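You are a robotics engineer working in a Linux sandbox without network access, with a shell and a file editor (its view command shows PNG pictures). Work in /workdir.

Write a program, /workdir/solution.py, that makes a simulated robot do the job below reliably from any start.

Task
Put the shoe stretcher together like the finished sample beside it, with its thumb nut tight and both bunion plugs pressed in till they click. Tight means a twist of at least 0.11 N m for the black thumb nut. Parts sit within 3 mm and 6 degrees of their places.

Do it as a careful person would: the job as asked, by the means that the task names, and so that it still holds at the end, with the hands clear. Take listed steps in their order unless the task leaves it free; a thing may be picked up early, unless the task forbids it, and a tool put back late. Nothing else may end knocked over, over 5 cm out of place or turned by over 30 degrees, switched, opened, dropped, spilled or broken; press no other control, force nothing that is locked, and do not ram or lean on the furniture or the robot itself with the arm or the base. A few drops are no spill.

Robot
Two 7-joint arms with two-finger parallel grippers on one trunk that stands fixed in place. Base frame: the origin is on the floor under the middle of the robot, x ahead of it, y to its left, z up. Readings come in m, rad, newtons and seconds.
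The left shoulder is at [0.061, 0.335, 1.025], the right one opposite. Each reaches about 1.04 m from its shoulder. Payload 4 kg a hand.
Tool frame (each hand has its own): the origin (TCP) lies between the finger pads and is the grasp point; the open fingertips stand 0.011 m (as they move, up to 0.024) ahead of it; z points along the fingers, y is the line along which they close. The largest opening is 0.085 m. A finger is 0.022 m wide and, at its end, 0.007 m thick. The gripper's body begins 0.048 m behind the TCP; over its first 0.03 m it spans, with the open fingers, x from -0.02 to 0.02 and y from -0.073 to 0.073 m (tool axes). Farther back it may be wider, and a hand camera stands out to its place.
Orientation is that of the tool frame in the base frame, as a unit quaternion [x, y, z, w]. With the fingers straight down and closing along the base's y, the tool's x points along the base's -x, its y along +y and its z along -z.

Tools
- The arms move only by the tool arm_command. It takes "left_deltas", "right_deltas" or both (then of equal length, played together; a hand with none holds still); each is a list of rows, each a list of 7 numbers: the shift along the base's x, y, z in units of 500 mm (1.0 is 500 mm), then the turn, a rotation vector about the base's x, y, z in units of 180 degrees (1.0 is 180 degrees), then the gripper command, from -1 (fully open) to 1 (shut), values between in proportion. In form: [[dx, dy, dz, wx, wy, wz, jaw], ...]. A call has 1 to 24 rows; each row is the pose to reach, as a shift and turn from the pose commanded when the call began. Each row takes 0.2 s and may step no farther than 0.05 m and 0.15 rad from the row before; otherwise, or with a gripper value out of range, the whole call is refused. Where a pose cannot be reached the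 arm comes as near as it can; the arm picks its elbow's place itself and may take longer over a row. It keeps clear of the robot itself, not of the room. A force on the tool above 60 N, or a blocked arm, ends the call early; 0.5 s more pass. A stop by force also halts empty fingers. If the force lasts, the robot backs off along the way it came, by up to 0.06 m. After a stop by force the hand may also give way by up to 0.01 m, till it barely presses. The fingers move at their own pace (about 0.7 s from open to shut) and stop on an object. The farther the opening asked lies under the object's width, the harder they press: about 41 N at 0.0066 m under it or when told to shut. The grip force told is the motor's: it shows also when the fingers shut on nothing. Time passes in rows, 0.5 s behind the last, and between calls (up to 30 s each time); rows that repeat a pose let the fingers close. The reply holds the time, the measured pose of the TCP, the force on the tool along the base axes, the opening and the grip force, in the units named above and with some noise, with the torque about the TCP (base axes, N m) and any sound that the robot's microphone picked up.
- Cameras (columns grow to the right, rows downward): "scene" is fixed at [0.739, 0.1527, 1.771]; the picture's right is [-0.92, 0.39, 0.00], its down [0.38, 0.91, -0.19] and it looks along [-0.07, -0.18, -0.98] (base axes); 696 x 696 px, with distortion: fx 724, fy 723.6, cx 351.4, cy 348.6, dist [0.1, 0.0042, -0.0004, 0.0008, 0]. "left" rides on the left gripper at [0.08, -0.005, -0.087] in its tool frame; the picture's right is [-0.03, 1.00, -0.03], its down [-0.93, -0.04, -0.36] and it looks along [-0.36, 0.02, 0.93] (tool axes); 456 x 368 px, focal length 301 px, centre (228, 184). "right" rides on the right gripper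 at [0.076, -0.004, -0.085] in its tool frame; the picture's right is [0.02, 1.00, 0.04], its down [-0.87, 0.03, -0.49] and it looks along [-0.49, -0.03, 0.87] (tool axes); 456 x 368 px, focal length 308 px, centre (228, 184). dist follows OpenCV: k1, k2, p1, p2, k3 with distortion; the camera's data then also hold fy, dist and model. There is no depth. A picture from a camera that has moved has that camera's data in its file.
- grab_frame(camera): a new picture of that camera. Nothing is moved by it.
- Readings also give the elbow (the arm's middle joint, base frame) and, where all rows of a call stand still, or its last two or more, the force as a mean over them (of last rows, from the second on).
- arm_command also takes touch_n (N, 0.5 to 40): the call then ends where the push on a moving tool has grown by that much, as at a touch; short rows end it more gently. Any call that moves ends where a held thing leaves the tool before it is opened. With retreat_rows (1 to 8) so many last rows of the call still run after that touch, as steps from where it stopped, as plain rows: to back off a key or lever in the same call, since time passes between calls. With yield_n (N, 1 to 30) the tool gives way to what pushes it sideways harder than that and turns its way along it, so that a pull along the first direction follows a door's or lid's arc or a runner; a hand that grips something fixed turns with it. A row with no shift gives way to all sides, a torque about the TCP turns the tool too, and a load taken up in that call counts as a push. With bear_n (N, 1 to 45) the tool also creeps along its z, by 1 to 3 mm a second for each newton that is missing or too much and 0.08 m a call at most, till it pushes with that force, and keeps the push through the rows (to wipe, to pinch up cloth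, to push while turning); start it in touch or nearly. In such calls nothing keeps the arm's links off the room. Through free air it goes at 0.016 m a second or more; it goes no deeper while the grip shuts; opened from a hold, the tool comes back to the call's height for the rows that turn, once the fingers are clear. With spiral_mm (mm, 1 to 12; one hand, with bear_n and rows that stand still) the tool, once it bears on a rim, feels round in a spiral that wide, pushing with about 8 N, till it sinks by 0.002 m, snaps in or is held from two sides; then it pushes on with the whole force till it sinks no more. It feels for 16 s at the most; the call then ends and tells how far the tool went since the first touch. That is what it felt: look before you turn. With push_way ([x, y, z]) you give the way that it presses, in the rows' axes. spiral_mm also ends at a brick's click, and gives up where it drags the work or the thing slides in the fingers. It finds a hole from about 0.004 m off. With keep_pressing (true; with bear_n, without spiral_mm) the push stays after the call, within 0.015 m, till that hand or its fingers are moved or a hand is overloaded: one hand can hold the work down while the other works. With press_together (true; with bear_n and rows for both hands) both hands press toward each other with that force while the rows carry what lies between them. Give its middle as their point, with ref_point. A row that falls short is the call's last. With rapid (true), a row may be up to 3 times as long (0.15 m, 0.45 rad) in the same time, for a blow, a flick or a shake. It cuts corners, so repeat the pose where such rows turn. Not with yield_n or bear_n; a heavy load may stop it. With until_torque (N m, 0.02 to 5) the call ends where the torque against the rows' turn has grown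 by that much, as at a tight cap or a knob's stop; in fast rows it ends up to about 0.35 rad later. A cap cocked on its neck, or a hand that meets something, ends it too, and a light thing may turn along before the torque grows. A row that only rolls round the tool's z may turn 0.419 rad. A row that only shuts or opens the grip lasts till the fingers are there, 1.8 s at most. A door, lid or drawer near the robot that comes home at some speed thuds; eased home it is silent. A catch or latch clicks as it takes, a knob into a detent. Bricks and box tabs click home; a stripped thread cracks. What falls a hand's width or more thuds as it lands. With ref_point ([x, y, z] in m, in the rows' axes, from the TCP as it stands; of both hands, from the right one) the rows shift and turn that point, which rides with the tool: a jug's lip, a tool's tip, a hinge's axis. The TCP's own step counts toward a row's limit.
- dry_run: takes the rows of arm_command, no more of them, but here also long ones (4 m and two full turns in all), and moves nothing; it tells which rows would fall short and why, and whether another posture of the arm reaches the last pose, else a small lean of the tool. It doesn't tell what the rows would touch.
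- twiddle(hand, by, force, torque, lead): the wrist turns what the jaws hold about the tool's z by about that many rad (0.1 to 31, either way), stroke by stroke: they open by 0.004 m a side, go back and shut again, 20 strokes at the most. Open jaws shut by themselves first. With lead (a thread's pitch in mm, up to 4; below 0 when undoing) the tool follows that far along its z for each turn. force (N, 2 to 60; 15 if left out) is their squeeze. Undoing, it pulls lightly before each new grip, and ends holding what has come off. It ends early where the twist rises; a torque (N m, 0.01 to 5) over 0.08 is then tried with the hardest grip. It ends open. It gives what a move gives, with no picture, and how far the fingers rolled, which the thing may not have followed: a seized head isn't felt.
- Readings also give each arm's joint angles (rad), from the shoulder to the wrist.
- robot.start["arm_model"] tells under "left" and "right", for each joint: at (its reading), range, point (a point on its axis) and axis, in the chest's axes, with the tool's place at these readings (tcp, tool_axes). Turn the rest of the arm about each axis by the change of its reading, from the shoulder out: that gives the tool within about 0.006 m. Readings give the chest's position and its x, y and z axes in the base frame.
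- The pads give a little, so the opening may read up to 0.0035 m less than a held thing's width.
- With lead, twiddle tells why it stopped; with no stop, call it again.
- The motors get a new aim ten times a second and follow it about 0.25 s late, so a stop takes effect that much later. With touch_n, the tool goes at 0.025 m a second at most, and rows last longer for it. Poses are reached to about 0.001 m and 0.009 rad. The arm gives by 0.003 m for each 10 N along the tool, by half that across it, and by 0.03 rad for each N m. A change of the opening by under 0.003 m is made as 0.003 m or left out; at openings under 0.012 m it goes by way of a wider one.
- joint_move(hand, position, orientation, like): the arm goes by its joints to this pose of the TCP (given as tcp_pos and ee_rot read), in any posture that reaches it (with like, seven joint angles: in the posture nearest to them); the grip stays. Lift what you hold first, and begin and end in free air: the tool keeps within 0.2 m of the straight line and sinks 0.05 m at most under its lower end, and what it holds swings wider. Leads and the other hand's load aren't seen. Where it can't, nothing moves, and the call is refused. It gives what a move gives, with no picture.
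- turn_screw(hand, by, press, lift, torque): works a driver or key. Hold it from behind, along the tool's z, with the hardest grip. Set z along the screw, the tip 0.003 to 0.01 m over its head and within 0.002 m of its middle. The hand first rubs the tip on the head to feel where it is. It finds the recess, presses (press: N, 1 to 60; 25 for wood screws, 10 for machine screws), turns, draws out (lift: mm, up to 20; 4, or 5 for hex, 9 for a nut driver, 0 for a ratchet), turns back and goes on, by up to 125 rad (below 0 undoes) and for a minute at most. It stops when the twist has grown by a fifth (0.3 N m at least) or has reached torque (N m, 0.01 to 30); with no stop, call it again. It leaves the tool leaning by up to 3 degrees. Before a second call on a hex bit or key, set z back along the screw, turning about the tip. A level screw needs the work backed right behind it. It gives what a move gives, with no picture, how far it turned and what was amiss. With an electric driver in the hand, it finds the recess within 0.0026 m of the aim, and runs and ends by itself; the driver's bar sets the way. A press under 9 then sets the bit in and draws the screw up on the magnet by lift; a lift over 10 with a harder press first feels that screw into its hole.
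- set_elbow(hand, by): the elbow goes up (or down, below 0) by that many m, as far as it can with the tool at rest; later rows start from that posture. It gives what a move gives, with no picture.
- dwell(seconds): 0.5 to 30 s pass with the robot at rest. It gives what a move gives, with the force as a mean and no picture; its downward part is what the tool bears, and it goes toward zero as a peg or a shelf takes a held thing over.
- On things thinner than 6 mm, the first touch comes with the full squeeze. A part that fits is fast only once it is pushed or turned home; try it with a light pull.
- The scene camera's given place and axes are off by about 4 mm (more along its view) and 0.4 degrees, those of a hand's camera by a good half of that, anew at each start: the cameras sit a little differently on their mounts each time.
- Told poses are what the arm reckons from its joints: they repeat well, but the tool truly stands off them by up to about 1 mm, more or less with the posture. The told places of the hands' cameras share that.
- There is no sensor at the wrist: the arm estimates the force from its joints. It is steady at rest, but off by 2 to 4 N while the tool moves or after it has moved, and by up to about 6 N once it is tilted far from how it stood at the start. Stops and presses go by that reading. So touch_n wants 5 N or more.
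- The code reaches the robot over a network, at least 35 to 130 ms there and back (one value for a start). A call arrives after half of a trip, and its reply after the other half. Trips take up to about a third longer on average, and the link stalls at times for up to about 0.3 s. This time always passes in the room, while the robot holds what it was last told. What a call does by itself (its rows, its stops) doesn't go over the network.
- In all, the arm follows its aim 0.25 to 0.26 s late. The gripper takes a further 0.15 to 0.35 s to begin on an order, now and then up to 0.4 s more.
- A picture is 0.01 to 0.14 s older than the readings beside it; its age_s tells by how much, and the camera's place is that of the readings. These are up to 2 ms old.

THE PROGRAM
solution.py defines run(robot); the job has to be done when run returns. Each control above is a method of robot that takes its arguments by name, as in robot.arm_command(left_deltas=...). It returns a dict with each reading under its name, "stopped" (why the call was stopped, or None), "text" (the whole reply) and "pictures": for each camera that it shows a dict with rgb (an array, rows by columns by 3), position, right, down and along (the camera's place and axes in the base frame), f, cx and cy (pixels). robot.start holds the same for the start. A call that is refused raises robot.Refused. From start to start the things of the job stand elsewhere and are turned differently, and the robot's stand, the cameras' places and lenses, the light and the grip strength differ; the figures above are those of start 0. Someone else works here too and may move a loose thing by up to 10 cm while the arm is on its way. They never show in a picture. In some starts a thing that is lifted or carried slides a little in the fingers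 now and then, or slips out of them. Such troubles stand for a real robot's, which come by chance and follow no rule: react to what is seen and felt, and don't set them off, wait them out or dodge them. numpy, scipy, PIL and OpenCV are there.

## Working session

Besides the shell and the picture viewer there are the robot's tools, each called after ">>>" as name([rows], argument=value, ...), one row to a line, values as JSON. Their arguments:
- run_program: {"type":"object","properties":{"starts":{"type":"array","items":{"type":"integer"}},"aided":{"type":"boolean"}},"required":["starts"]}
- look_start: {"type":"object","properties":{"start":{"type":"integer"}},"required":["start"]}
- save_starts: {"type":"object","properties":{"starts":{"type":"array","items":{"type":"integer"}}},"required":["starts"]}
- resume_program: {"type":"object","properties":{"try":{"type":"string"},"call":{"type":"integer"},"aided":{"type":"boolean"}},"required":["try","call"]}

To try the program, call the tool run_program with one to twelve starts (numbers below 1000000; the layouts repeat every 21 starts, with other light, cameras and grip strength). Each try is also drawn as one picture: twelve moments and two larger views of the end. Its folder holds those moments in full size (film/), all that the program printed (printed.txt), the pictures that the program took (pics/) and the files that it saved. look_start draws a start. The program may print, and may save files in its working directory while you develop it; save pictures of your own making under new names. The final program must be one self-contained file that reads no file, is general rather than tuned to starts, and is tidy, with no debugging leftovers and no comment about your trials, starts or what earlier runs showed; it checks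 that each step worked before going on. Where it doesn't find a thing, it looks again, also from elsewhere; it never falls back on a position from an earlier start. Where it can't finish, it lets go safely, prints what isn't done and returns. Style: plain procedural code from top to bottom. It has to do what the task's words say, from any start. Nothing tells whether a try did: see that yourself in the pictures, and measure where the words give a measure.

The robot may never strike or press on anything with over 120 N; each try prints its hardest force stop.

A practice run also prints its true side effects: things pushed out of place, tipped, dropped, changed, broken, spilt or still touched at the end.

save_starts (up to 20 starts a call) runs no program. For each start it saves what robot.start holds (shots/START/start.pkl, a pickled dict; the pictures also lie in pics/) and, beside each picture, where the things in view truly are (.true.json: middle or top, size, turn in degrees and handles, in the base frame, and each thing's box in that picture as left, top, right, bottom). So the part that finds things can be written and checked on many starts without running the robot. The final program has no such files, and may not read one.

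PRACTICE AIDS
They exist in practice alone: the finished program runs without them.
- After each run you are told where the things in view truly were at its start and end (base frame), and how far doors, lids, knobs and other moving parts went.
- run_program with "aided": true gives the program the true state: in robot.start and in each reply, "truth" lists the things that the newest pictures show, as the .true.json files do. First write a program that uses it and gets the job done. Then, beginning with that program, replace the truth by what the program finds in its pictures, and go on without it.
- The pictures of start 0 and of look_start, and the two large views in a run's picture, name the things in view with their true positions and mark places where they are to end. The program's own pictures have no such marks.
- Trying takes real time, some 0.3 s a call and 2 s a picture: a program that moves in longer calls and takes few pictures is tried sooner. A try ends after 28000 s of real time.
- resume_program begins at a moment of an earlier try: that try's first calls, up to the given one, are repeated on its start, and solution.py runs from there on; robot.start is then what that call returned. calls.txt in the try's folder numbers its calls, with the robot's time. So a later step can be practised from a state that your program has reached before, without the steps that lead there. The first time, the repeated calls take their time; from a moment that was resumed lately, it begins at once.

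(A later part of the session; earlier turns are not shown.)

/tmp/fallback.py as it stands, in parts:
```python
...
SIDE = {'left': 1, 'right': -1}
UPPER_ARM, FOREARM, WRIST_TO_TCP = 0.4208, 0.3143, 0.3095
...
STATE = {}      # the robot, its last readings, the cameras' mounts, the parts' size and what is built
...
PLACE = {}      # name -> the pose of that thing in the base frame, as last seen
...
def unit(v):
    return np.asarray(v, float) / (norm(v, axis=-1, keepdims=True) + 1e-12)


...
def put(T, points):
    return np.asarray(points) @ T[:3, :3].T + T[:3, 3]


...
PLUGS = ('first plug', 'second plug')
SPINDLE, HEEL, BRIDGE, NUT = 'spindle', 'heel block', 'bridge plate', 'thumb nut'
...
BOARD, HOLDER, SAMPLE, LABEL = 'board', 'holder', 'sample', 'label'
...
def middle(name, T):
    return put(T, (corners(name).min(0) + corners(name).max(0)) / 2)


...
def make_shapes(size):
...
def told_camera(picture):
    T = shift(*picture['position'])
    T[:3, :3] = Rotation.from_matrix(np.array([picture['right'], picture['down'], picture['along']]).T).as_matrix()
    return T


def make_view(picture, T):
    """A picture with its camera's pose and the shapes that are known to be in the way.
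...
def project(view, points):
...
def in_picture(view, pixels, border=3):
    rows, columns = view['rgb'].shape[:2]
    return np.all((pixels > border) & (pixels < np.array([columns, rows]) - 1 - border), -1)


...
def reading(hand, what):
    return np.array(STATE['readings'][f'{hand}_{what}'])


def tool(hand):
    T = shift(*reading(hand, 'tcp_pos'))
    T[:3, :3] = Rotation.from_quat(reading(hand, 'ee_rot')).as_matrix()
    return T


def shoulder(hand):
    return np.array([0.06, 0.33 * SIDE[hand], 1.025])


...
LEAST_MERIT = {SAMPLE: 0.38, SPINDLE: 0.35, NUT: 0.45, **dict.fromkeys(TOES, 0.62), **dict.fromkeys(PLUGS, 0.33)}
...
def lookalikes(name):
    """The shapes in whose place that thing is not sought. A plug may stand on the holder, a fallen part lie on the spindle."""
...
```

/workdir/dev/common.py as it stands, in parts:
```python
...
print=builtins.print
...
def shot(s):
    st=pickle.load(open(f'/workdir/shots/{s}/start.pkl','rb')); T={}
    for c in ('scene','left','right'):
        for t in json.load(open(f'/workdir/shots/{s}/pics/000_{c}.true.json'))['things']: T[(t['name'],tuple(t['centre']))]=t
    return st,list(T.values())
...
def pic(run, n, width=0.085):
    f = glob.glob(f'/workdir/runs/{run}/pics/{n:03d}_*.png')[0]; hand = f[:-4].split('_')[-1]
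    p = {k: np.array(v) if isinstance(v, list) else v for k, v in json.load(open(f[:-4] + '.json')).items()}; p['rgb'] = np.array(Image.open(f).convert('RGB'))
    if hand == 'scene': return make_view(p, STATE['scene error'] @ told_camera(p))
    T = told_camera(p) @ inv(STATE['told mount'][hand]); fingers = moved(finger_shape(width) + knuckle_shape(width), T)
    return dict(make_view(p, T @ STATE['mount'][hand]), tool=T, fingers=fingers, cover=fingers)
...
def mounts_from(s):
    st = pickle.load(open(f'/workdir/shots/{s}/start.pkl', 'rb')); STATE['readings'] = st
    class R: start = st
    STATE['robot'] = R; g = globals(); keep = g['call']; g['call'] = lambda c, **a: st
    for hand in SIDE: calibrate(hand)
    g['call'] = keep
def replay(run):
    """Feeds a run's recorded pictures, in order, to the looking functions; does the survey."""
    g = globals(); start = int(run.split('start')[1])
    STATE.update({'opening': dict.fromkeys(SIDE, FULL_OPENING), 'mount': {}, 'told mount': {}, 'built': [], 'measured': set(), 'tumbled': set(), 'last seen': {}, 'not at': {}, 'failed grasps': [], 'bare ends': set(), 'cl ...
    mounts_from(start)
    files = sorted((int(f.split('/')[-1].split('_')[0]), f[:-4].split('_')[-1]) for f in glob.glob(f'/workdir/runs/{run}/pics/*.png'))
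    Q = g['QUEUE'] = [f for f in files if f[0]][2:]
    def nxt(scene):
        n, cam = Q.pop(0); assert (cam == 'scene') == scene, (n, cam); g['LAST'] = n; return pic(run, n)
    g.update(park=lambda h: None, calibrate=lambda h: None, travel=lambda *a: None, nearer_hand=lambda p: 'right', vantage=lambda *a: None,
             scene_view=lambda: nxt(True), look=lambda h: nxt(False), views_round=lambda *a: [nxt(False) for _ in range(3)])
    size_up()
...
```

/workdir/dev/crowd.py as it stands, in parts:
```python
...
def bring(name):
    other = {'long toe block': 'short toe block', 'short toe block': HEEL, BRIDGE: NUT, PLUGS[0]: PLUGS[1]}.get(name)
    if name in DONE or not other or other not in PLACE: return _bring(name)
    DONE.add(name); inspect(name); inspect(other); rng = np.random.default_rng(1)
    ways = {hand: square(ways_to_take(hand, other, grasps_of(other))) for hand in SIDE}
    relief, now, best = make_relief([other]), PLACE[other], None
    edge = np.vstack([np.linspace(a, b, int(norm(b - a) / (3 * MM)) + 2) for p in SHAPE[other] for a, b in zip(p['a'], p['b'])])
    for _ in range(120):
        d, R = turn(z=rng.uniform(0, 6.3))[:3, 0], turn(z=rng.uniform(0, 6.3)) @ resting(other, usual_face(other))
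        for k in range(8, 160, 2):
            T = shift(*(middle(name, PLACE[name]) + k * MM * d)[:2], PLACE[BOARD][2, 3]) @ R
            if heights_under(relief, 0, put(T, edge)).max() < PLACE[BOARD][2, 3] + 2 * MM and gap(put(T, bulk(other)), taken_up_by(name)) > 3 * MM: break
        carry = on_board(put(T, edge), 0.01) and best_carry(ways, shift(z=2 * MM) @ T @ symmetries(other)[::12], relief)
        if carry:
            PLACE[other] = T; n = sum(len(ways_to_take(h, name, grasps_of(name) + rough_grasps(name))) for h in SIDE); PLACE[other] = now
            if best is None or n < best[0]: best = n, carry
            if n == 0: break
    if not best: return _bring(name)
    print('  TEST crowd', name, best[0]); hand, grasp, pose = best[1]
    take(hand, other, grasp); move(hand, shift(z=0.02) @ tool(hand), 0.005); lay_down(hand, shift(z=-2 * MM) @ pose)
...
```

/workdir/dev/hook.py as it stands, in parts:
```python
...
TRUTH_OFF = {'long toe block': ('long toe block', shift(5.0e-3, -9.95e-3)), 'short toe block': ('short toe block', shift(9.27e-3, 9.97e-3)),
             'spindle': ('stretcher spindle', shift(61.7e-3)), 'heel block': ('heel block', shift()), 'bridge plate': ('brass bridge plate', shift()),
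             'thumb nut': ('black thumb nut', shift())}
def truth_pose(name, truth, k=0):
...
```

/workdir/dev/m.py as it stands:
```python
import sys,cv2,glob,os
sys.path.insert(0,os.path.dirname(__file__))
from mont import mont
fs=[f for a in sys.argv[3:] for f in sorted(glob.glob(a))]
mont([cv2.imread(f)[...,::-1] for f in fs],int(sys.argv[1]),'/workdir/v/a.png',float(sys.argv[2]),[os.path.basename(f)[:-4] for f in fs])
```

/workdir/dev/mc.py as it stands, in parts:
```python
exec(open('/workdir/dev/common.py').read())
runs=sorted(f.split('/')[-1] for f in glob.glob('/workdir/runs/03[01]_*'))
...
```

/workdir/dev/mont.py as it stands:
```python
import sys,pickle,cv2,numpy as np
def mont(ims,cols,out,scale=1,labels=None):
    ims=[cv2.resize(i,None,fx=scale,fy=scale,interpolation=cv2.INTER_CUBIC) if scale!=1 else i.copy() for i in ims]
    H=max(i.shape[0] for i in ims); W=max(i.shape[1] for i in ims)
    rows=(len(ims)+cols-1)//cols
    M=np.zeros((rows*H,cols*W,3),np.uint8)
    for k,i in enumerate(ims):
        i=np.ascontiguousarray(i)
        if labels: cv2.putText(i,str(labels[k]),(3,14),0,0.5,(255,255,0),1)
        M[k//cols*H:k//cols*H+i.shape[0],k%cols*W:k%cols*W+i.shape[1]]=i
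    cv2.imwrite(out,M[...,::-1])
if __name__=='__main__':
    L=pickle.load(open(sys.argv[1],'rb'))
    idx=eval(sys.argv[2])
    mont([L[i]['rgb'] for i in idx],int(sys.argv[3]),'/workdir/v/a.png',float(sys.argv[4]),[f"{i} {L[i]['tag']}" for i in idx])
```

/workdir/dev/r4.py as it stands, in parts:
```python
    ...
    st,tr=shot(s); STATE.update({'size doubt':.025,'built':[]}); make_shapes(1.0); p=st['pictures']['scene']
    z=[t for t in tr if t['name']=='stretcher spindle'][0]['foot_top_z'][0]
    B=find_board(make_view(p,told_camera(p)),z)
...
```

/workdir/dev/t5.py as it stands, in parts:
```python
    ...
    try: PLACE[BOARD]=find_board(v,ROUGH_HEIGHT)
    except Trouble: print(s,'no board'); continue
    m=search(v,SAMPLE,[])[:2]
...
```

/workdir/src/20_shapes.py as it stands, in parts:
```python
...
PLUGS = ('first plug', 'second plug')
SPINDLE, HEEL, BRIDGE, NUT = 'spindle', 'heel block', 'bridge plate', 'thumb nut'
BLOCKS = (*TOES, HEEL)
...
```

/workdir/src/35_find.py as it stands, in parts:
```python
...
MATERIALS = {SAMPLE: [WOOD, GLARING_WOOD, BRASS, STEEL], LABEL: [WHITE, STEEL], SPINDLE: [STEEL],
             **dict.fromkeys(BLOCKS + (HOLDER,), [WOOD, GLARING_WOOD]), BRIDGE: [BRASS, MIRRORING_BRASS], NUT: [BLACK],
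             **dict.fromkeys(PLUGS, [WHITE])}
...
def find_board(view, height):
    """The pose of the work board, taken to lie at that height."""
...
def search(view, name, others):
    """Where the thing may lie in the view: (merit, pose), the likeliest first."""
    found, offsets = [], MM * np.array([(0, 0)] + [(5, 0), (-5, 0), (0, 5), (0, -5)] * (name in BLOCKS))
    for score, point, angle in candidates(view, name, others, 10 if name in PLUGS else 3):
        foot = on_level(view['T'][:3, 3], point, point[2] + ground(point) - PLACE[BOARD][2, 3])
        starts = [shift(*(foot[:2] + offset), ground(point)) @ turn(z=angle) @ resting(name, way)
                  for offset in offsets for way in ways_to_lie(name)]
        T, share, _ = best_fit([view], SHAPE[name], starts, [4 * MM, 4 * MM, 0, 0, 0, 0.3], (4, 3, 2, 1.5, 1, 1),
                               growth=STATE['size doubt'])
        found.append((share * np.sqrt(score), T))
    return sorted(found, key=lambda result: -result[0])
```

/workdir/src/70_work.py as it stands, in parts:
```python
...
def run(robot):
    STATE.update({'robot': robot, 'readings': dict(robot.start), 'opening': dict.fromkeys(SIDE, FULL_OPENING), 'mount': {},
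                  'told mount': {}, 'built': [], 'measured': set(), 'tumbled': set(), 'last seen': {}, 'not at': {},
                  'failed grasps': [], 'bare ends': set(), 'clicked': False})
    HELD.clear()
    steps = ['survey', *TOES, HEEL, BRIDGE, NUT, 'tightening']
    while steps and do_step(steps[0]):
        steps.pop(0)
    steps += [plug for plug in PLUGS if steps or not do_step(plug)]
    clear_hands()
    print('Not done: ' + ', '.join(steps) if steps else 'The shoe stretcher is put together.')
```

>>> save_starts(starts=[900021,900022,900023,900024,900025,900026,900027,900028,900029,900030,900031,900032,900033,900034,900035,900036,900037,900038,900039,900040])

```text
shots/900021: start.pkl, pics/000_scene.true.json, pics/000_right.true.json, pics/000_left.true.json
shots/900022: start.pkl, pics/000_scene.true.json, pics/000_right.true.json, pics/000_left.true.json
shots/900023: start.pkl, pics/000_scene.true.json, pics/000_right.true.json, pics/000_left.true.json
shots/900024: start.pkl, pics/000_scene.true.json, pics/000_right.true.json, pics/000_left.true.json
shots/900025: start.pkl, pics/000_scene.true.json, pics/000_right.true.json, pics/000_left.true.json
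shots/900026: start.pkl, pics/000_scene.true.json, pics/000_right.true.json, pics/000_left.true.json
shots/900027: start.pkl, pics/000_scene.true.json, pics/000_right.true.json, pics/000_left.true.json
shots/900028: start.pkl, pics/000_scene.true.json, pics/000_right.true.json, pics/000_left.true.json
shots/900029: start.pkl, pics/000_scene.true.json, pics/000_right.true.json, pics/000_left.true.json
shots/900030: start.pkl, pics/000_scene.true.json, pics/000_right.true.json, pics/000_left.true.json
shots/900031: start.pkl, pics/000_scene.true.json, pics/000_right.true.json, pics/000_left.true.json
shots/900032: start.pkl, pics/000_scene.true.json, pics/000_right.true.json, pics/000_left.true.json
shots/900033: start.pkl, pics/000_scene.true.json, pics/000_right.true.json, pics/000_left.true.json
shots/900034: start.pkl, pics/000_scene.true.json, pics/000_right.true.json, pics/000_left.true.json
shots/900035: start.pkl, pics/000_scene.true.json, pics/000_right.true.json, pics/000_left.true.json
shots/900036: start.pkl, pics/000_scene.true.json, pics/000_right.true.json, pics/000_left.true.json
shots/900037: start.pkl, pics/000_scene.true.json, pics/000_right.true.json, pics/000_left.true.json
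shots/900038: start.pkl, pics/000_scene.true.json, pics/000_right.true.json, pics/000_left.true.json
shots/900039: start.pkl, pics/000_scene.true.json, pics/000_right.true.json, pics/000_left.true.json
shots/900040: start.pkl, pics/000_scene.true.json, pics/000_right.true.json, pics/000_left.true.json
```

>>> save_starts(starts=[900041,900042,900043,900044,900045,900046,900047,900048,900049,900050,900051,900052,900053,900054,900055,900056,900057,900058,900059,900060])

```text
shots/900041: start.pkl, pics/000_scene.true.json, pics/000_right.true.json, pics/000_left.true.json
shots/900042: start.pkl, pics/000_scene.true.json, pics/000_right.true.json, pics/000_left.true.json
shots/900043: start.pkl, pics/000_scene.true.json, pics/000_right.true.json, pics/000_left.true.json
shots/900044: start.pkl, pics/000_scene.true.json, pics/000_right.true.json, pics/000_left.true.json
shots/900045: start.pkl, pics/000_scene.true.json, pics/000_right.true.json, pics/000_left.true.json
shots/900046: start.pkl, pics/000_scene.true.json, pics/000_right.true.json, pics/000_left.true.json
shots/900047: start.pkl, pics/000_scene.true.json, pics/000_right.true.json, pics/000_left.true.json
shots/900048: start.pkl, pics/000_scene.true.json, pics/000_right.true.json, pics/000_left.true.json
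shots/900049: start.pkl, pics/000_scene.true.json, pics/000_right.true.json, pics/000_left.true.json
shots/900050: start.pkl, pics/000_scene.true.json, pics/000_right.true.json, pics/000_left.true.json
shots/900051: start.pkl, pics/000_scene.true.json, pics/000_right.true.json, pics/000_left.true.json
shots/900052: start.pkl, pics/000_scene.true.json, pics/000_right.true.json, pics/000_left.true.json
shots/900053: start.pkl, pics/000_scene.true.json, pics/000_right.true.json, pics/000_left.true.json
shots/900054: start.pkl, pics/000_scene.true.json, pics/000_right.true.json, pics/000_left.true.json
shots/900055: start.pkl, pics/000_scene.true.json, pics/000_right.true.json, pics/000_left.true.json
shots/900056: start.pkl, pics/000_scene.true.json, pics/000_right.true.json, pics/000_left.true.json
shots/900057: start.pkl, pics/000_scene.true.json, pics/000_right.true.json, pics/000_left.true.json
shots/900058: start.pkl, pics/000_scene.true.json, pics/000_right.true.json, pics/000_left.true.json
shots/900059: start.pkl, pics/000_scene.true.json, pics/000_right.true.json, pics/000_left.true.json
shots/900060: start.pkl, pics/000_scene.true.json, pics/000_right.true.json, pics/000_left.true.json
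```

>>> save_starts(starts=[900061,900062,900063,900064,900065,900066,900067,900068,900069,900070,900071,900072,900073,900074,900075,900076,900077,900078,900079,900080])

```text
shots/900061: start.pkl, pics/000_scene.true.json, pics/000_right.true.json, pics/000_left.true.json
shots/900062: start.pkl, pics/000_scene.true.json, pics/000_right.true.json, pics/000_left.true.json
shots/900063: start.pkl, pics/000_scene.true.json, pics/000_right.true.json, pics/000_left.true.json
shots/900064: start.pkl, pics/000_scene.true.json, pics/000_right.true.json, pics/000_left.true.json
shots/900065: start.pkl, pics/000_scene.true.json, pics/000_right.true.json, pics/000_left.true.json
shots/900066: start.pkl, pics/000_scene.true.json, pics/000_right.true.json, pics/000_left.true.json
shots/900067: start.pkl, pics/000_scene.true.json, pics/000_right.true.json, pics/000_left.true.json
shots/900068: start.pkl, pics/000_scene.true.json, pics/000_right.true.json, pics/000_left.true.json
shots/900069: start.pkl, pics/000_scene.true.json, pics/000_right.true.json, pics/000_left.true.json
shots/900070: start.pkl, pics/000_scene.true.json, pics/000_right.true.json, pics/000_left.true.json
shots/900071: start.pkl, pics/000_scene.true.json, pics/000_right.true.json, pics/000_left.true.json
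shots/900072: start.pkl, pics/000_scene.true.json, pics/000_right.true.json, pics/000_left.true.json
shots/900073: start.pkl, pics/000_scene.true.json, pics/000_right.true.json, pics/000_left.true.json
shots/900074: start.pkl, pics/000_scene.true.json, pics/000_right.true.json, pics/000_left.true.json
shots/900075: start.pkl, pics/000_scene.true.json, pics/000_right.true.json, pics/000_left.true.json
shots/900076: start.pkl, pics/000_scene.true.json, pics/000_right.true.json, pics/000_left.true.json
shots/900077: start.pkl, pics/000_scene.true.json, pics/000_right.true.json, pics/000_left.true.json
shots/900078: start.pkl, pics/000_scene.true.json, pics/000_right.true.json, pics/000_left.true.json
shots/900079: start.pkl, pics/000_scene.true.json, pics/000_right.true.json, pics/000_left.true.json
shots/900080: start.pkl, pics/000_scene.true.json, pics/000_right.true.json, pics/000_left.true.json
```

```bash
cd /workdir && cat > dev/tails.py <<'EOF'
exec(open('/workdir/dev/common.py').read())
NAMES={'stretcher spindle':[SPINDLE],'long toe block':['long toe block'],'short toe block':['short toe block'],'brass bridge plate':[BRIDGE],'heel block':[HEEL],'black thumb nut':[NUT],'white bunion plug':list(PLUGS),'finished sample stretcher':[SAMPLE]}
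bf=best_fit; shares=[]
def best_fit(*a,**k):
    r=bf(*a,**k); shares.append(r[1]); return r
def free(st,v,pts):
    eye=v['T'][:3,3]; rays=unit(pts-eye)
    for h in SIDE:
        J=[shoulder(h),reading(h,'elbow'),put(tool(h),[0,0,-WRIST_TO_TCP]),tool(h)[:3,3]]
        P=np.vstack([np.linspace(a,b,15) for a,b in zip(J,J[1:])])-eye
        if (np.sum(P**2,1)[:,None]-(P@rays.T)**2).min()<0.08**2: return False
    return in_picture(v,project(v,pts),25).all()
cal=[];n=0
for s in eval(sys.argv[1]):
    st,things=shot(s); STATE.update({'mount':{},'told mount':{},'built': [], 'measured': set(), 'tumbled': set(), 'last seen': {}, 'not at': {},'size doubt':0.025})
    shares.clear(); mounts_from(s); cal+=shares
    if min(shares)<0.6: print(s,'calibration',np.round(shares,2))
    p=st['pictures']['scene']; v=make_view(p,told_camera(p)); make_shapes(1.0); PLACE.clear()
    try: PLACE[BOARD]=find_board(v,0.73)
    except Trouble: print(s,'no board',round(shares[-1],2)); continue
    for name in MATERIALS:
        c=search(v,name,lookalikes(name))
        if c and c[0][0]>LEAST_MERIT.get(name,0.5): PLACE[name]=c[0][1]
    for t in things:
        c=np.array(t['centre'])
        if t['name']=='stretcher work board' and norm(c[:2]-PLACE[BOARD][:2,3])>0.03: print(s,'board off',np.round(c[:2]-PLACE[BOARD][:2,3],3))
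        if t['name'] in NAMES:
            r=0.15 if 'stretcher' in t['name'] else 0.05 if 'toe' in t['name'] else 0
            if free(st,v,c+np.array([[0,0,0],[0,r,0],[0,-r,0],[r/3,0,0],[-r/3,0,0]])):
                n+=1
                if not any(m in PLACE and norm(middle(m,PLACE[m])[:2]-c[:2])<0.025 for m in NAMES[t['name']]): print(s,s%21,'missed',t['name'],[m in PLACE for m in NAMES[t['name']]],SAMPLE in PLACE)
print('checked',n,'calibration',np.round(np.percentile(cal,[0,5,50]),2))
EOF
python3 dev/tails.py "range(900001,900041)" > /tmp/a.txt & python3 dev/tails.py "range(900041,900081)" > /tmp/b.txt; wait; cat /tmp/a.txt /tmp/b.txt
```

```text
Still running in the background as job /tmp/bash_jobs.1000/2b82fa18a734 (pid 18320).
```

```bash
cat /tmp/a.txt /tmp/b.txt /tmp/bash_jobs.1000/2b82fa18a734/stderr
```

```text
900001 4 missed short toe block [True] False
900004 7 missed white bunion plug [True, True] False
900004 7 missed white bunion plug [True, True] False
900009 12 missed white bunion plug [True, True] True
900013 16 missed short toe block [True] False
900013 16 missed black thumb nut [True] False
900022 4 missed stretcher spindle [False] True
900023 5 missed white bunion plug [True, True] False
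900024 6 missed white bunion plug [True, True] True
900027 9 missed white bunion plug [True, True] True
900028 10 missed white bunion plug [True, True] True
900035 17 missed white bunion plug [True, True] True
checked 307 calibration [0.73 0.78 0.86]
900051 12 missed white bunion plug [True, True] True
900052 13 missed short toe block [False] True
900067 7 missed white bunion plug [True, True] False
900071 11 missed heel block [False] True
900077 17 missed heel block [False] True
900077 17 missed white bunion plug [True, True] True
checked 325 calibration [0.69 0.75 0.83]
```

```bash
cd /workdir && python3 dev/m.py 4 0.6 shots/{900022,900052,900071,900077}/pics/000_scene.png
```

```text
(no output)
```

View /workdir/v/a.png

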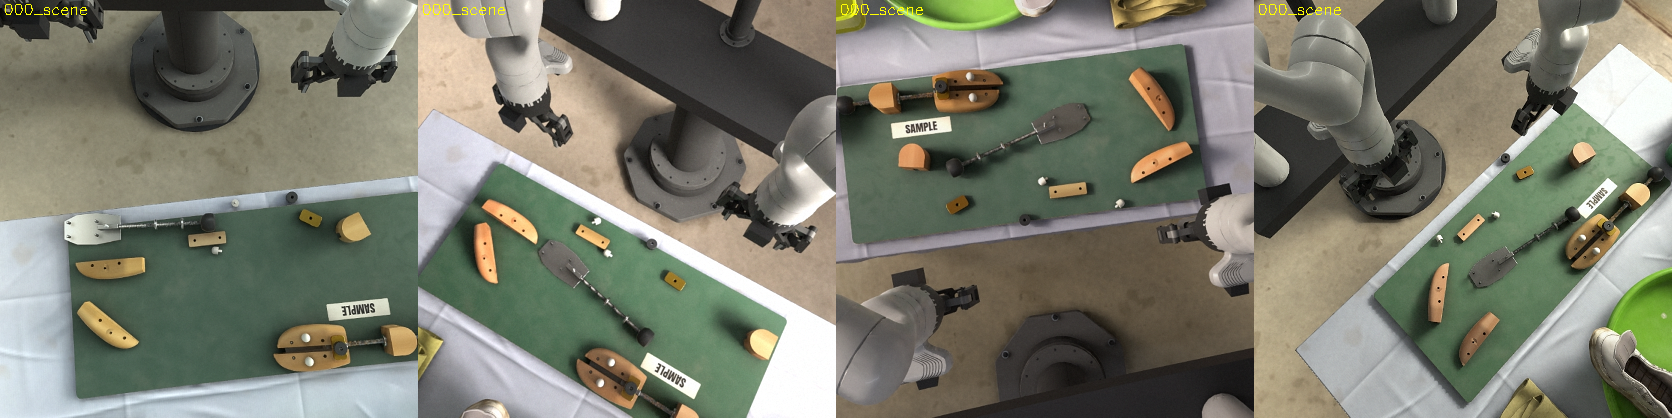

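>>> run_program(starts=[900022,900052,900071,900077,900009,900024,900027,900028,900035,900051,900013,900001])

```text
start 900022: the program ran to its end; ended at 1764 s after 951 calls; force stops 0; side effects: none; picture: runs/054_start900022/film.png
truly, at the start (base frame, m): stretcher spindle middle [0.678, -0.087, 0.757], turned -87.0 degrees; long toe block middle [0.767, -0.145, 0.745], turned -86.0 degrees; short toe block middle [0.886, -0.146, 0.745], turned 52.0 degrees; brass bridge plate middle [0.66, 0.272, 0.729], turned -26.0 degrees; heel block middle [0.685, 0.35, 0.75], turned 117.0 degrees; black thumb nut middle [0.614, 0.236, 0.72], turned 45.0 degrees; white bunion plug middle [0.627, 0.114, 0.724], turned 175.0 degrees; white bunion plug middle [0.728, 0.075, 0.733], turned -44.0 degrees
truly, at the end (base frame, m): stretcher spindle middle [0.703, -0.09, 0.757], turned -75.0 degrees; long toe block middle [0.757, -0.193, 0.749], turned -75.0 degrees; short toe block middle [0.708, -0.202, 0.749], turned -75.0 degrees; brass bridge plate middle [0.72, -0.151, 0.774], turned -74.0 degrees; heel block middle [0.687, -0.029, 0.75], turned -75.0 degrees; black thumb nut middle [0.72, -0.151, 0.785], turned 15.0 degrees; white bunion plug middle [0.713, -0.212, 0.76], turned -168.0 degrees; white bunion plug middle [0.756, -0.201, 0.76], turned -94.0 degrees
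truly, parts that move: white left trainer tongue turns from 0 (shut) to 150 (open) degrees: 133.1 at the start, 133.1 to 133.1 on the way, 133.1 at the end
The shoe stretcher is put together.
END calls 951 clock 1764.3 real 2580

start 900052: the program ran to its end; ended at 1423 s after 757 calls; force stops 0; side effects: none; picture: runs/054_start900052/film.png
truly, at the start (base frame, m): stretcher spindle middle [0.684, 0.067, 0.764], turned -98.0 degrees; long toe block middle [0.652, -0.172, 0.752], turned 91.0 degrees; short toe block middle [0.751, -0.179, 0.752], turned 45.0 degrees; brass bridge plate middle [0.57, 0.198, 0.737], turned 179.0 degrees; heel block middle [0.586, 0.401, 0.757], turned 94.0 degrees; black thumb nut middle [0.529, 0.113, 0.739], turned -75.0 degrees; white bunion plug middle [0.6, 0.044, 0.74], turned -79.0 degrees; white bunion plug middle [0.552, -0.019, 0.74], turned 139.0 degrees; stretcher work board middle [0.693, 0.083, 0.732], turned -86.0 degrees; finished sample stretcher middle [0.798, 0.28, 0.765], turned -86.0 degrees
truly, at the end (base frame, m): stretcher spindle middle [0.686, 0.068, 0.764], turned -98.0 degrees; long toe block middle [0.695, -0.044, 0.756], turned -98.0 degrees; short toe block middle [0.649, -0.034, 0.756], turned -97.0 degrees; brass bridge plate middle [0.679, 0.008, 0.78], turned -98.0 degrees; heel block middle [0.694, 0.128, 0.757], turned -98.0 degrees; black thumb nut middle [0.678, 0.008, 0.791], turned -179.0 degrees; white bunion plug middle [0.65, -0.045, 0.767], turned 147.0 degrees; white bunion plug middle [0.692, -0.05, 0.767], turned -46.0 degrees
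truly, parts that move: white left trainer tongue turns from 0 (shut) to 150 (open) degrees: 108.6 at the start, 108.6 to 108.6 on the way, 108.6 at the end
The shoe stretcher is put together.
END calls 757 clock 1423.4 real 2363

start 900071: the program ran to its end; ended at 1699 s after 947 calls; force stops 0; side effects: none; picture: runs/054_start900071/film.png
truly, at the start (base frame, m): stretcher spindle middle [0.713, -0.03, 0.769], turned -78.0 degrees; long toe block middle [0.742, -0.344, 0.757], turned -155.0 degrees; short toe block middle [0.608, -0.314, 0.757], turned 105.0 degrees; brass bridge plate middle [0.604, 0.127, 0.74], turned -161.0 degrees; heel block middle [0.719, 0.192, 0.762], turned 166.0 degrees; black thumb nut middle [0.541, -0.008, 0.743], turned 149.0 degrees; white bunion plug middle [0.617, -0.065, 0.744], turned 135.0 degrees; white bunion plug middle [0.533, -0.216, 0.744], turned -28.0 degrees
truly, at the end (base frame, m): stretcher spindle middle [0.681, -0.18, 0.773], turned -83.0 degrees; long toe block middle [0.719, -0.293, 0.762], turned -83.0 degrees; short toe block middle [0.669, -0.294, 0.762], turned -84.0 degrees; brass bridge plate middle [0.688, -0.245, 0.788], turned -83.0 degrees; heel block middle [0.659, -0.119, 0.763], turned -77.0 degrees; black thumb nut middle [0.688, -0.245, 0.8], turned -69.0 degrees; white bunion plug middle [0.718, -0.3, 0.773], turned -169.0 degrees; white bunion plug middle [0.673, -0.306, 0.772], turned -149.0 degrees
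truly, parts that move: white left trainer tongue turns from 0 (shut) to 150 (open) degrees: 132.3 at the start, 132.3 to 132.3 on the way, 132.3 at the end
long toe block: the spindle has been moved
heel block: the heel block has slid in the fingers
first plug: the spindle has been moved
The shoe stretcher is put together.
END calls 947 clock 1699.2 real 2645

start 900077: the program ran to its end; ended at 1515 s after 777 calls; force stops 0; side effects: none; picture: runs/054_start900077/film.png
truly, at the start (base frame, m): stretcher spindle middle [0.685, -0.043, 0.756], turned -106.0 degrees; long toe block middle [0.593, -0.273, 0.744], turned 124.0 degrees; short toe block middle [0.732, -0.291, 0.744], turned -88.0 degrees; brass bridge plate middle [0.56, 0.11, 0.728], turned -24.0 degrees; heel block middle [0.64, 0.237, 0.749], turned -19.0 degrees; black thumb nut middle [0.492, 0.112, 0.719], turned -175.0 degrees; white bunion plug middle [0.576, -0.031, 0.732], turned 66.0 degrees; white bunion plug middle [0.511, -0.174, 0.732], turned -157.0 degrees; stretcher work board middle [0.672, -0.021, 0.723], turned -94.0 degrees; finished sample stretcher middle [0.806, 0.165, 0.758], turned -94.0 degrees
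truly, at the end (base frame, m): stretcher spindle middle [0.658, -0.104, 0.756], turned -95.0 degrees; long toe block middle [0.673, -0.22, 0.748], turned -95.0 degrees; short toe block middle [0.624, -0.211, 0.748], turned -95.0 degrees; brass bridge plate middle [0.653, -0.167, 0.773], turned -94.0 degrees; heel block middle [0.663, -0.041, 0.749], turned -95.0 degrees; black thumb nut middle [0.653, -0.166, 0.784], turned 153.0 degrees; white bunion plug middle [0.67, -0.226, 0.759], turned -164.0 degrees; white bunion plug middle [0.626, -0.223, 0.759], turned 121.0 degrees
truly, parts that move: white left trainer tongue turns from 0 (shut) to 150 (open) degrees: 101.8 at the start, 101.8 to 101.8 on the way, 101.8 at the end
long toe block: the long toe block has been moved
The shoe stretcher is put together.
END calls 777 clock 1515.2 real 2395

start 900009: the program ran to its end; ended at 1465 s after 805 calls; force stops 0; side effects: none; picture: runs/054_start900009/film.png
truly, at the start (base frame, m): stretcher spindle middle [0.668, -0.046, 0.76], turned -93.0 degrees; long toe block middle [0.581, -0.292, 0.748], turned -104.0 degrees; short toe block middle [0.696, -0.297, 0.748], turned 85.0 degrees; brass bridge plate middle [0.537, 0.145, 0.732], turned -30.0 degrees; heel block middle [0.629, 0.269, 0.752], turned -27.0 degrees; black thumb nut middle [0.593, 0.015, 0.734], turned -89.0 degrees; white bunion plug middle [0.473, -0.056, 0.724], turned 55.0 degrees; white bunion plug middle [0.488, -0.17, 0.735], turned -169.0 degrees; stretcher work board middle [0.66, -0.003, 0.727], turned -94.0 degrees
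truly, at the end (base frame, m): stretcher spindle middle [0.667, -0.048, 0.76], turned -92.0 degrees; long toe block middle [0.687, -0.161, 0.751], turned -92.0 degrees; short toe block middle [0.638, -0.154, 0.751], turned -92.0 degrees; brass bridge plate middle [0.665, -0.109, 0.776], turned -92.0 degrees; heel block middle [0.669, 0.014, 0.752], turned -93.0 degrees; black thumb nut middle [0.665, -0.109, 0.787], turned 92.0 degrees; white bunion plug middle [0.64, -0.166, 0.762], turned -178.0 degrees; white bunion plug middle [0.684, -0.167, 0.762], turned 174.0 degrees
truly, parts that move: white left trainer tongue turns from 0 (shut) to 150 (open) degrees: 136.9 at the start, 136.9 to 136.9 on the way, 136.9 at the end
long toe block: the long toe block has slipped out of the right hand
short toe block: the short toe block has slipped out of the right hand
The shoe stretcher is put together.
END calls 803 clock 1464.7 real 2272

start 900024: the program ran to its end; ended at 1314 s after 745 calls; force stops 0; side effects: none; picture: runs/054_start900024/film.png
truly, at the start (base frame, m): stretcher spindle middle [0.75, -0.1, 0.754], turned -73.0 degrees; long toe block middle [0.788, -0.344, 0.742], turned 75.0 degrees; short toe block middle [0.696, -0.31, 0.742], turned -96.0 degrees; brass bridge plate middle [0.625, 0.088, 0.727], turned -170.0 degrees; heel block middle [0.548, 0.046, 0.736], turned 164.0 degrees; black thumb nut middle [0.621, 0.025, 0.729], turned -2.0 degrees; white bunion plug middle [0.588, -0.058, 0.73], turned 44.0 degrees; white bunion plug middle [0.604, -0.113, 0.73], turned 19.0 degrees; stretcher work board middle [0.74, -0.052, 0.722], turned -90.0 degrees
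truly, at the end (base frame, m): stretcher spindle middle [0.697, -0.054, 0.754], turned -91.0 degrees; long toe block middle [0.719, -0.164, 0.746], turned -91.0 degrees; short toe block middle [0.672, -0.159, 0.746], turned -91.0 degrees; brass bridge plate middle [0.696, -0.115, 0.769], turned 89.0 degrees; heel block middle [0.697, 0.006, 0.747], turned -91.0 degrees; black thumb nut middle [0.696, -0.114, 0.78], turned -107.0 degrees; white bunion plug middle [0.717, -0.17, 0.756], turned -49.0 degrees; white bunion plug middle [0.674, -0.17, 0.756], turned -60.0 degrees
truly, parts that move: white left trainer tongue turns from 0 (shut) to 150 (open) degrees: 143.5 at the start, 143.5 to 143.5 on the way, 143.5 at the end
The shoe stretcher is put together.
END calls 745 clock 1314.2 real 2136

start 900027: the program ran to its end; ended at 1499 s after 880 calls; force stops 0; side effects: none; picture: runs/054_start900027/film.png
truly, at the start (base frame, m): stretcher spindle middle [0.731, -0.046, 0.761], turned -97.0 degrees; long toe block middle [0.752, -0.35, 0.748], turned 42.0 degrees; short toe block middle [0.624, -0.3, 0.748], turned -69.0 degrees; brass bridge plate middle [0.62, 0.111, 0.732], turned 12.0 degrees; heel block middle [0.688, 0.219, 0.753], turned -180.0 degrees; black thumb nut middle [0.635, -0.073, 0.734], turned -48.0 degrees; white bunion plug middle [0.532, -0.074, 0.724], turned 78.0 degrees; white bunion plug middle [0.546, -0.183, 0.735], turned 41.0 degrees; stretcher work board middle [0.721, -0.043, 0.727], turned -93.0 degrees
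truly, at the end (base frame, m): stretcher spindle middle [0.732, -0.047, 0.761], turned -95.0 degrees; long toe block middle [0.747, -0.164, 0.752], turned -95.0 degrees; short toe block middle [0.697, -0.156, 0.752], turned -95.0 degrees; brass bridge plate middle [0.62, 0.111, 0.732], turned 12.0 degrees; heel block middle [0.593, -0.001, 0.752], turned -84.0 degrees; black thumb nut middle [0.635, -0.073, 0.734], turned -48.0 degrees; white bunion plug middle [0.532, -0.074, 0.724], turned 78.0 degrees; white bunion plug middle [0.547, -0.176, 0.736], turned 83.0 degrees
truly, parts that move: white left trainer tongue turns from 0 (shut) to 150 (open) degrees: 110.9 at the start, 110.9 to 110.9 on the way, 110.9 at the end
long toe block: the long toe block has slid in the fingers
long toe block: the long toe block has slipped out of the right hand
long toe block: the long toe block has slid in the fingers
heel block: the heel block has slipped out of the left hand
heel block: the heel block has slipped out of the left hand
heel block: the heel block has slid in the fingers
Not done: heel block, bridge plate, thumb nut, tightening, first plug, second plug
END calls 877 clock 1499.0 real 2113

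start 900028: the program ran to its end; ended at 2260 s after 1149 calls; force stops 0; side effects: none; picture: runs/054_start900028/film.png
truly, at the start (base frame, m): stretcher spindle middle [0.699, 0.021, 0.754], turned -85.0 degrees; long toe block middle [0.654, -0.255, 0.742], turned -165.0 degrees; short toe block middle [0.777, -0.234, 0.742], turned -63.0 degrees; brass bridge plate middle [0.563, 0.169, 0.727], turned 177.0 degrees; heel block middle [0.525, 0.111, 0.747], turned 122.0 degrees; black thumb nut middle [0.542, -0.032, 0.729], turned 46.0 degrees; white bunion plug middle [0.609, -0.02, 0.73], turned 35.0 degrees; white bunion plug middle [0.508, -0.071, 0.719], turned 17.0 degrees; stretcher work board middle [0.687, 0.022, 0.722], turned -86.0 degrees; finished sample stretcher middle [0.795, 0.221, 0.756], turned -86.0 degrees
truly, at the end (base frame, m): stretcher spindle middle [0.677, -0.086, 0.754], turned -91.0 degrees; long toe block middle [0.7, -0.198, 0.746], turned -91.0 degrees; short toe block middle [0.651, -0.193, 0.746], turned -91.0 degrees; brass bridge plate middle [0.675, -0.147, 0.77], turned 89.0 degrees; heel block middle [0.678, -0.025, 0.747], turned -91.0 degrees; black thumb nut middle [0.676, -0.148, 0.781], turned -167.0 degrees; white bunion plug middle [0.697, -0.205, 0.757], turned -30.0 degrees; white bunion plug middle [0.508, -0.071, 0.719], turned 17.0 degrees
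truly, parts that move: white left trainer tongue turns from 0 (shut) to 150 (open) degrees: 130.7 at the start, 130.7 to 130.7 on the way, 130.7 at the end
second plug: the second plug has been moved
second plug: the second plug has been moved
second plug: the second plug has been moved
second plug: the second plug has been moved
second plug: the second plug has been moved
second plug: the second plug has been moved
second plug: the second plug has been moved
second plug: the second plug is not where it seemed to be
second plug: the second plug is nowhere to be seen
second plug: the second plug is not where it seemed to be
second plug: the second plug is not where it seemed to be
second plug: the second plug is not where it seemed to be
Not done: second plug
END calls 1149 clock 2259.8 real 3179

start 900035: the program ran to its end; ended at 1433 s after 776 calls; force stops 0; side effects: none; picture: runs/054_start900035/film.png
truly, at the start (base frame, m): stretcher spindle middle [0.685, -0.043, 0.756], turned -106.0 degrees; long toe block middle [0.593, -0.273, 0.744], turned 124.0 degrees; short toe block middle [0.732, -0.291, 0.744], turned -88.0 degrees; brass bridge plate middle [0.56, 0.11, 0.728], turned -24.0 degrees; heel block middle [0.64, 0.237, 0.749], turned -20.0 degrees; black thumb nut middle [0.492, 0.112, 0.719], turned -175.0 degrees; white bunion plug middle [0.576, -0.031, 0.732], turned 66.0 degrees; white bunion plug middle [0.511, -0.175, 0.732], turned -157.0 degrees; stretcher work board middle [0.672, -0.022, 0.723], turned -94.0 degrees; finished sample stretcher middle [0.806, 0.165, 0.758], turned -94.0 degrees
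truly, at the end (base frame, m): stretcher spindle middle [0.661, -0.101, 0.756], turned -94.0 degrees; long toe block middle [0.676, -0.216, 0.748], turned -95.0 degrees; short toe block middle [0.628, -0.207, 0.748], turned -95.0 degrees; brass bridge plate middle [0.657, -0.163, 0.773], turned -95.0 degrees; heel block middle [0.665, -0.039, 0.749], turned -94.0 degrees; black thumb nut middle [0.656, -0.163, 0.784], turned 157.0 degrees; white bunion plug middle [0.629, -0.219, 0.759], turned 124.0 degrees; white bunion plug middle [0.673, -0.222, 0.759], turned -165.0 degrees
truly, parts that move: white left trainer tongue turns from 0 (shut) to 150 (open) degrees: 101.8 at the start, 101.8 to 101.8 on the way, 101.8 at the end
The shoe stretcher is put together.
END calls 776 clock 1432.5 real 2243

start 900051: the program ran to its end; ended at 1634 s after 883 calls; force stops 0; side effects: none; picture: runs/054_start900051/film.png
truly, at the start (base frame, m): stretcher spindle middle [0.668, -0.046, 0.76], turned -93.0 degrees; long toe block middle [0.581, -0.292, 0.748], turned -104.0 degrees; short toe block middle [0.696, -0.297, 0.748], turned 85.0 degrees; brass bridge plate middle [0.537, 0.145, 0.732], turned -30.0 degrees; heel block middle [0.629, 0.269, 0.752], turned -27.0 degrees; black thumb nut middle [0.593, 0.015, 0.734], turned -89.0 degrees; white bunion plug middle [0.473, -0.056, 0.724], turned 55.0 degrees; white bunion plug middle [0.488, -0.17, 0.735], turned -169.0 degrees; stretcher work board middle [0.66, -0.003, 0.727], turned -94.0 degrees
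truly, at the end (base frame, m): stretcher spindle middle [0.667, -0.045, 0.76], turned -94.0 degrees; long toe block middle [0.682, -0.159, 0.751], turned -94.0 degrees; short toe block middle [0.635, -0.151, 0.751], turned -94.0 degrees; brass bridge plate middle [0.662, -0.107, 0.776], turned -95.0 degrees; heel block middle [0.671, 0.016, 0.752], turned -94.0 degrees; black thumb nut middle [0.662, -0.107, 0.787], turned 89.0 degrees; white bunion plug middle [0.636, -0.162, 0.762], turned -160.0 degrees; white bunion plug middle [0.679, -0.166, 0.762], turned -129.0 degrees
truly, parts that move: white left trainer tongue turns from 0 (shut) to 150 (open) degrees: 136.9 at the start, 136.9 to 136.9 on the way, 136.9 at the end
short toe block: the short toe block has slipped out of the right hand
short toe block: the short toe block is not on the spindle
short toe block: the short toe block has slipped out of the right hand
short toe block: the short toe block is not on the spindle
second plug: the second plug has slipped out of the left hand
The shoe stretcher is put together.
END calls 880 clock 1633.9 real 2505

start 900013: the program ran to its end; ended at 1437 s after 801 calls; force stops 0; side effects: none; picture: runs/054_start900013/film.png
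truly, at the start (base frame, m): stretcher spindle middle [0.689, 0.086, 0.762], turned -75.0 degrees; long toe block middle [0.651, -0.169, 0.751], turned -13.0 degrees; short toe block middle [0.772, -0.161, 0.751], turned 71.0 degrees; brass bridge plate middle [0.558, 0.209, 0.735], turned -155.0 degrees; heel block middle [0.619, 0.294, 0.755], turned 11.0 degrees; black thumb nut middle [0.515, 0.165, 0.738], turned -144.0 degrees; white bunion plug middle [0.499, 0.064, 0.727], turned 30.0 degrees; white bunion plug middle [0.611, -0.033, 0.739], turned -145.0 degrees; stretcher work board middle [0.673, 0.113, 0.73], turned -84.0 degrees; finished sample stretcher middle [0.771, 0.311, 0.763], turned -84.0 degrees
truly, at the end (base frame, m): stretcher spindle middle [0.665, -0.058, 0.762], turned -94.0 degrees; long toe block middle [0.68, -0.169, 0.754], turned -94.0 degrees; short toe block middle [0.634, -0.161, 0.754], turned -95.0 degrees; brass bridge plate middle [0.661, -0.119, 0.778], turned 85.0 degrees; heel block middle [0.67, 0.002, 0.755], turned -94.0 degrees; black thumb nut middle [0.661, -0.118, 0.789], turned -30.0 degrees; white bunion plug middle [0.635, -0.173, 0.765], turned -105.0 degrees; white bunion plug middle [0.678, -0.175, 0.765], turned -165.0 degrees
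truly, parts that move: white left trainer tongue turns from 0 (shut) to 150 (open) degrees: 143.5 at the start, 143.5 to 143.5 on the way, 143.5 at the end
The shoe stretcher is put together.
END calls 801 clock 1436.8 real 2251

start 900001: the program ran to its end; ended at 1183 s after 674 calls; force stops 0; side effects: none; picture: runs/054_start900001/film.png
truly, at the start (base frame, m): stretcher spindle middle [0.678, -0.087, 0.757], turned -87.0 degrees; long toe block middle [0.767, -0.145, 0.745], turned -86.0 degrees; short toe block middle [0.886, -0.146, 0.745], turned 52.0 degrees; brass bridge plate middle [0.66, 0.272, 0.729], turned -26.0 degrees; heel block middle [0.685, 0.35, 0.75], turned 117.0 degrees; black thumb nut middle [0.614, 0.236, 0.72], turned 45.0 degrees; white bunion plug middle [0.627, 0.114, 0.724], turned 175.0 degrees; white bunion plug middle [0.728, 0.075, 0.733], turned -44.0 degrees; stretcher work board middle [0.81, 0.152, 0.724], turned -83.0 degrees; finished sample stretcher middle [0.908, 0.359, 0.758], turned -83.0 degrees
truly, at the end (base frame, m): stretcher spindle middle [0.681, -0.086, 0.757], turned -86.0 degrees; long toe block middle [0.714, -0.197, 0.749], turned -86.0 degrees; short toe block middle [0.664, -0.196, 0.749], turned -86.0 degrees; brass bridge plate middle [0.685, -0.149, 0.774], turned -86.0 degrees; heel block middle [0.676, -0.023, 0.75], turned -86.0 degrees; black thumb nut middle [0.614, 0.236, 0.72], turned 45.0 degrees; white bunion plug middle [0.627, 0.114, 0.724], turned 175.0 degrees; white bunion plug middle [0.735, 0.075, 0.733], turned -6.0 degrees
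truly, parts that move: white left trainer tongue turns from 0 (shut) to 150 (open) degrees: 133.1 at the start, 133.1 to 133.1 on the way, 133.1 at the end
short toe block: the short toe block has been moved
thumb nut: the thumb nut cannot be taken where it lies
thumb nut: the thumb nut cannot be taken where it lies
thumb nut: the thumb nut cannot be taken where it lies
thumb nut: the thumb nut cannot be taken where it lies
thumb nut: the thumb nut cannot be taken where it lies
thumb nut: the thumb nut cannot be taken where it lies
thumb nut: the thumb nut cannot be taken where it lies
thumb nut: the thumb nut cannot be taken where it lies
thumb nut: the thumb nut cannot be taken where it lies
thumb nut: the thumb nut cannot be taken where it lies
thumb nut: the thumb nut cannot be taken where it lies
thumb nut: the thumb nut cannot be taken where it lies
Not done: thumb nut, tightening, first plug, second plug
END calls 674 clock 1183.4 real 1708
```

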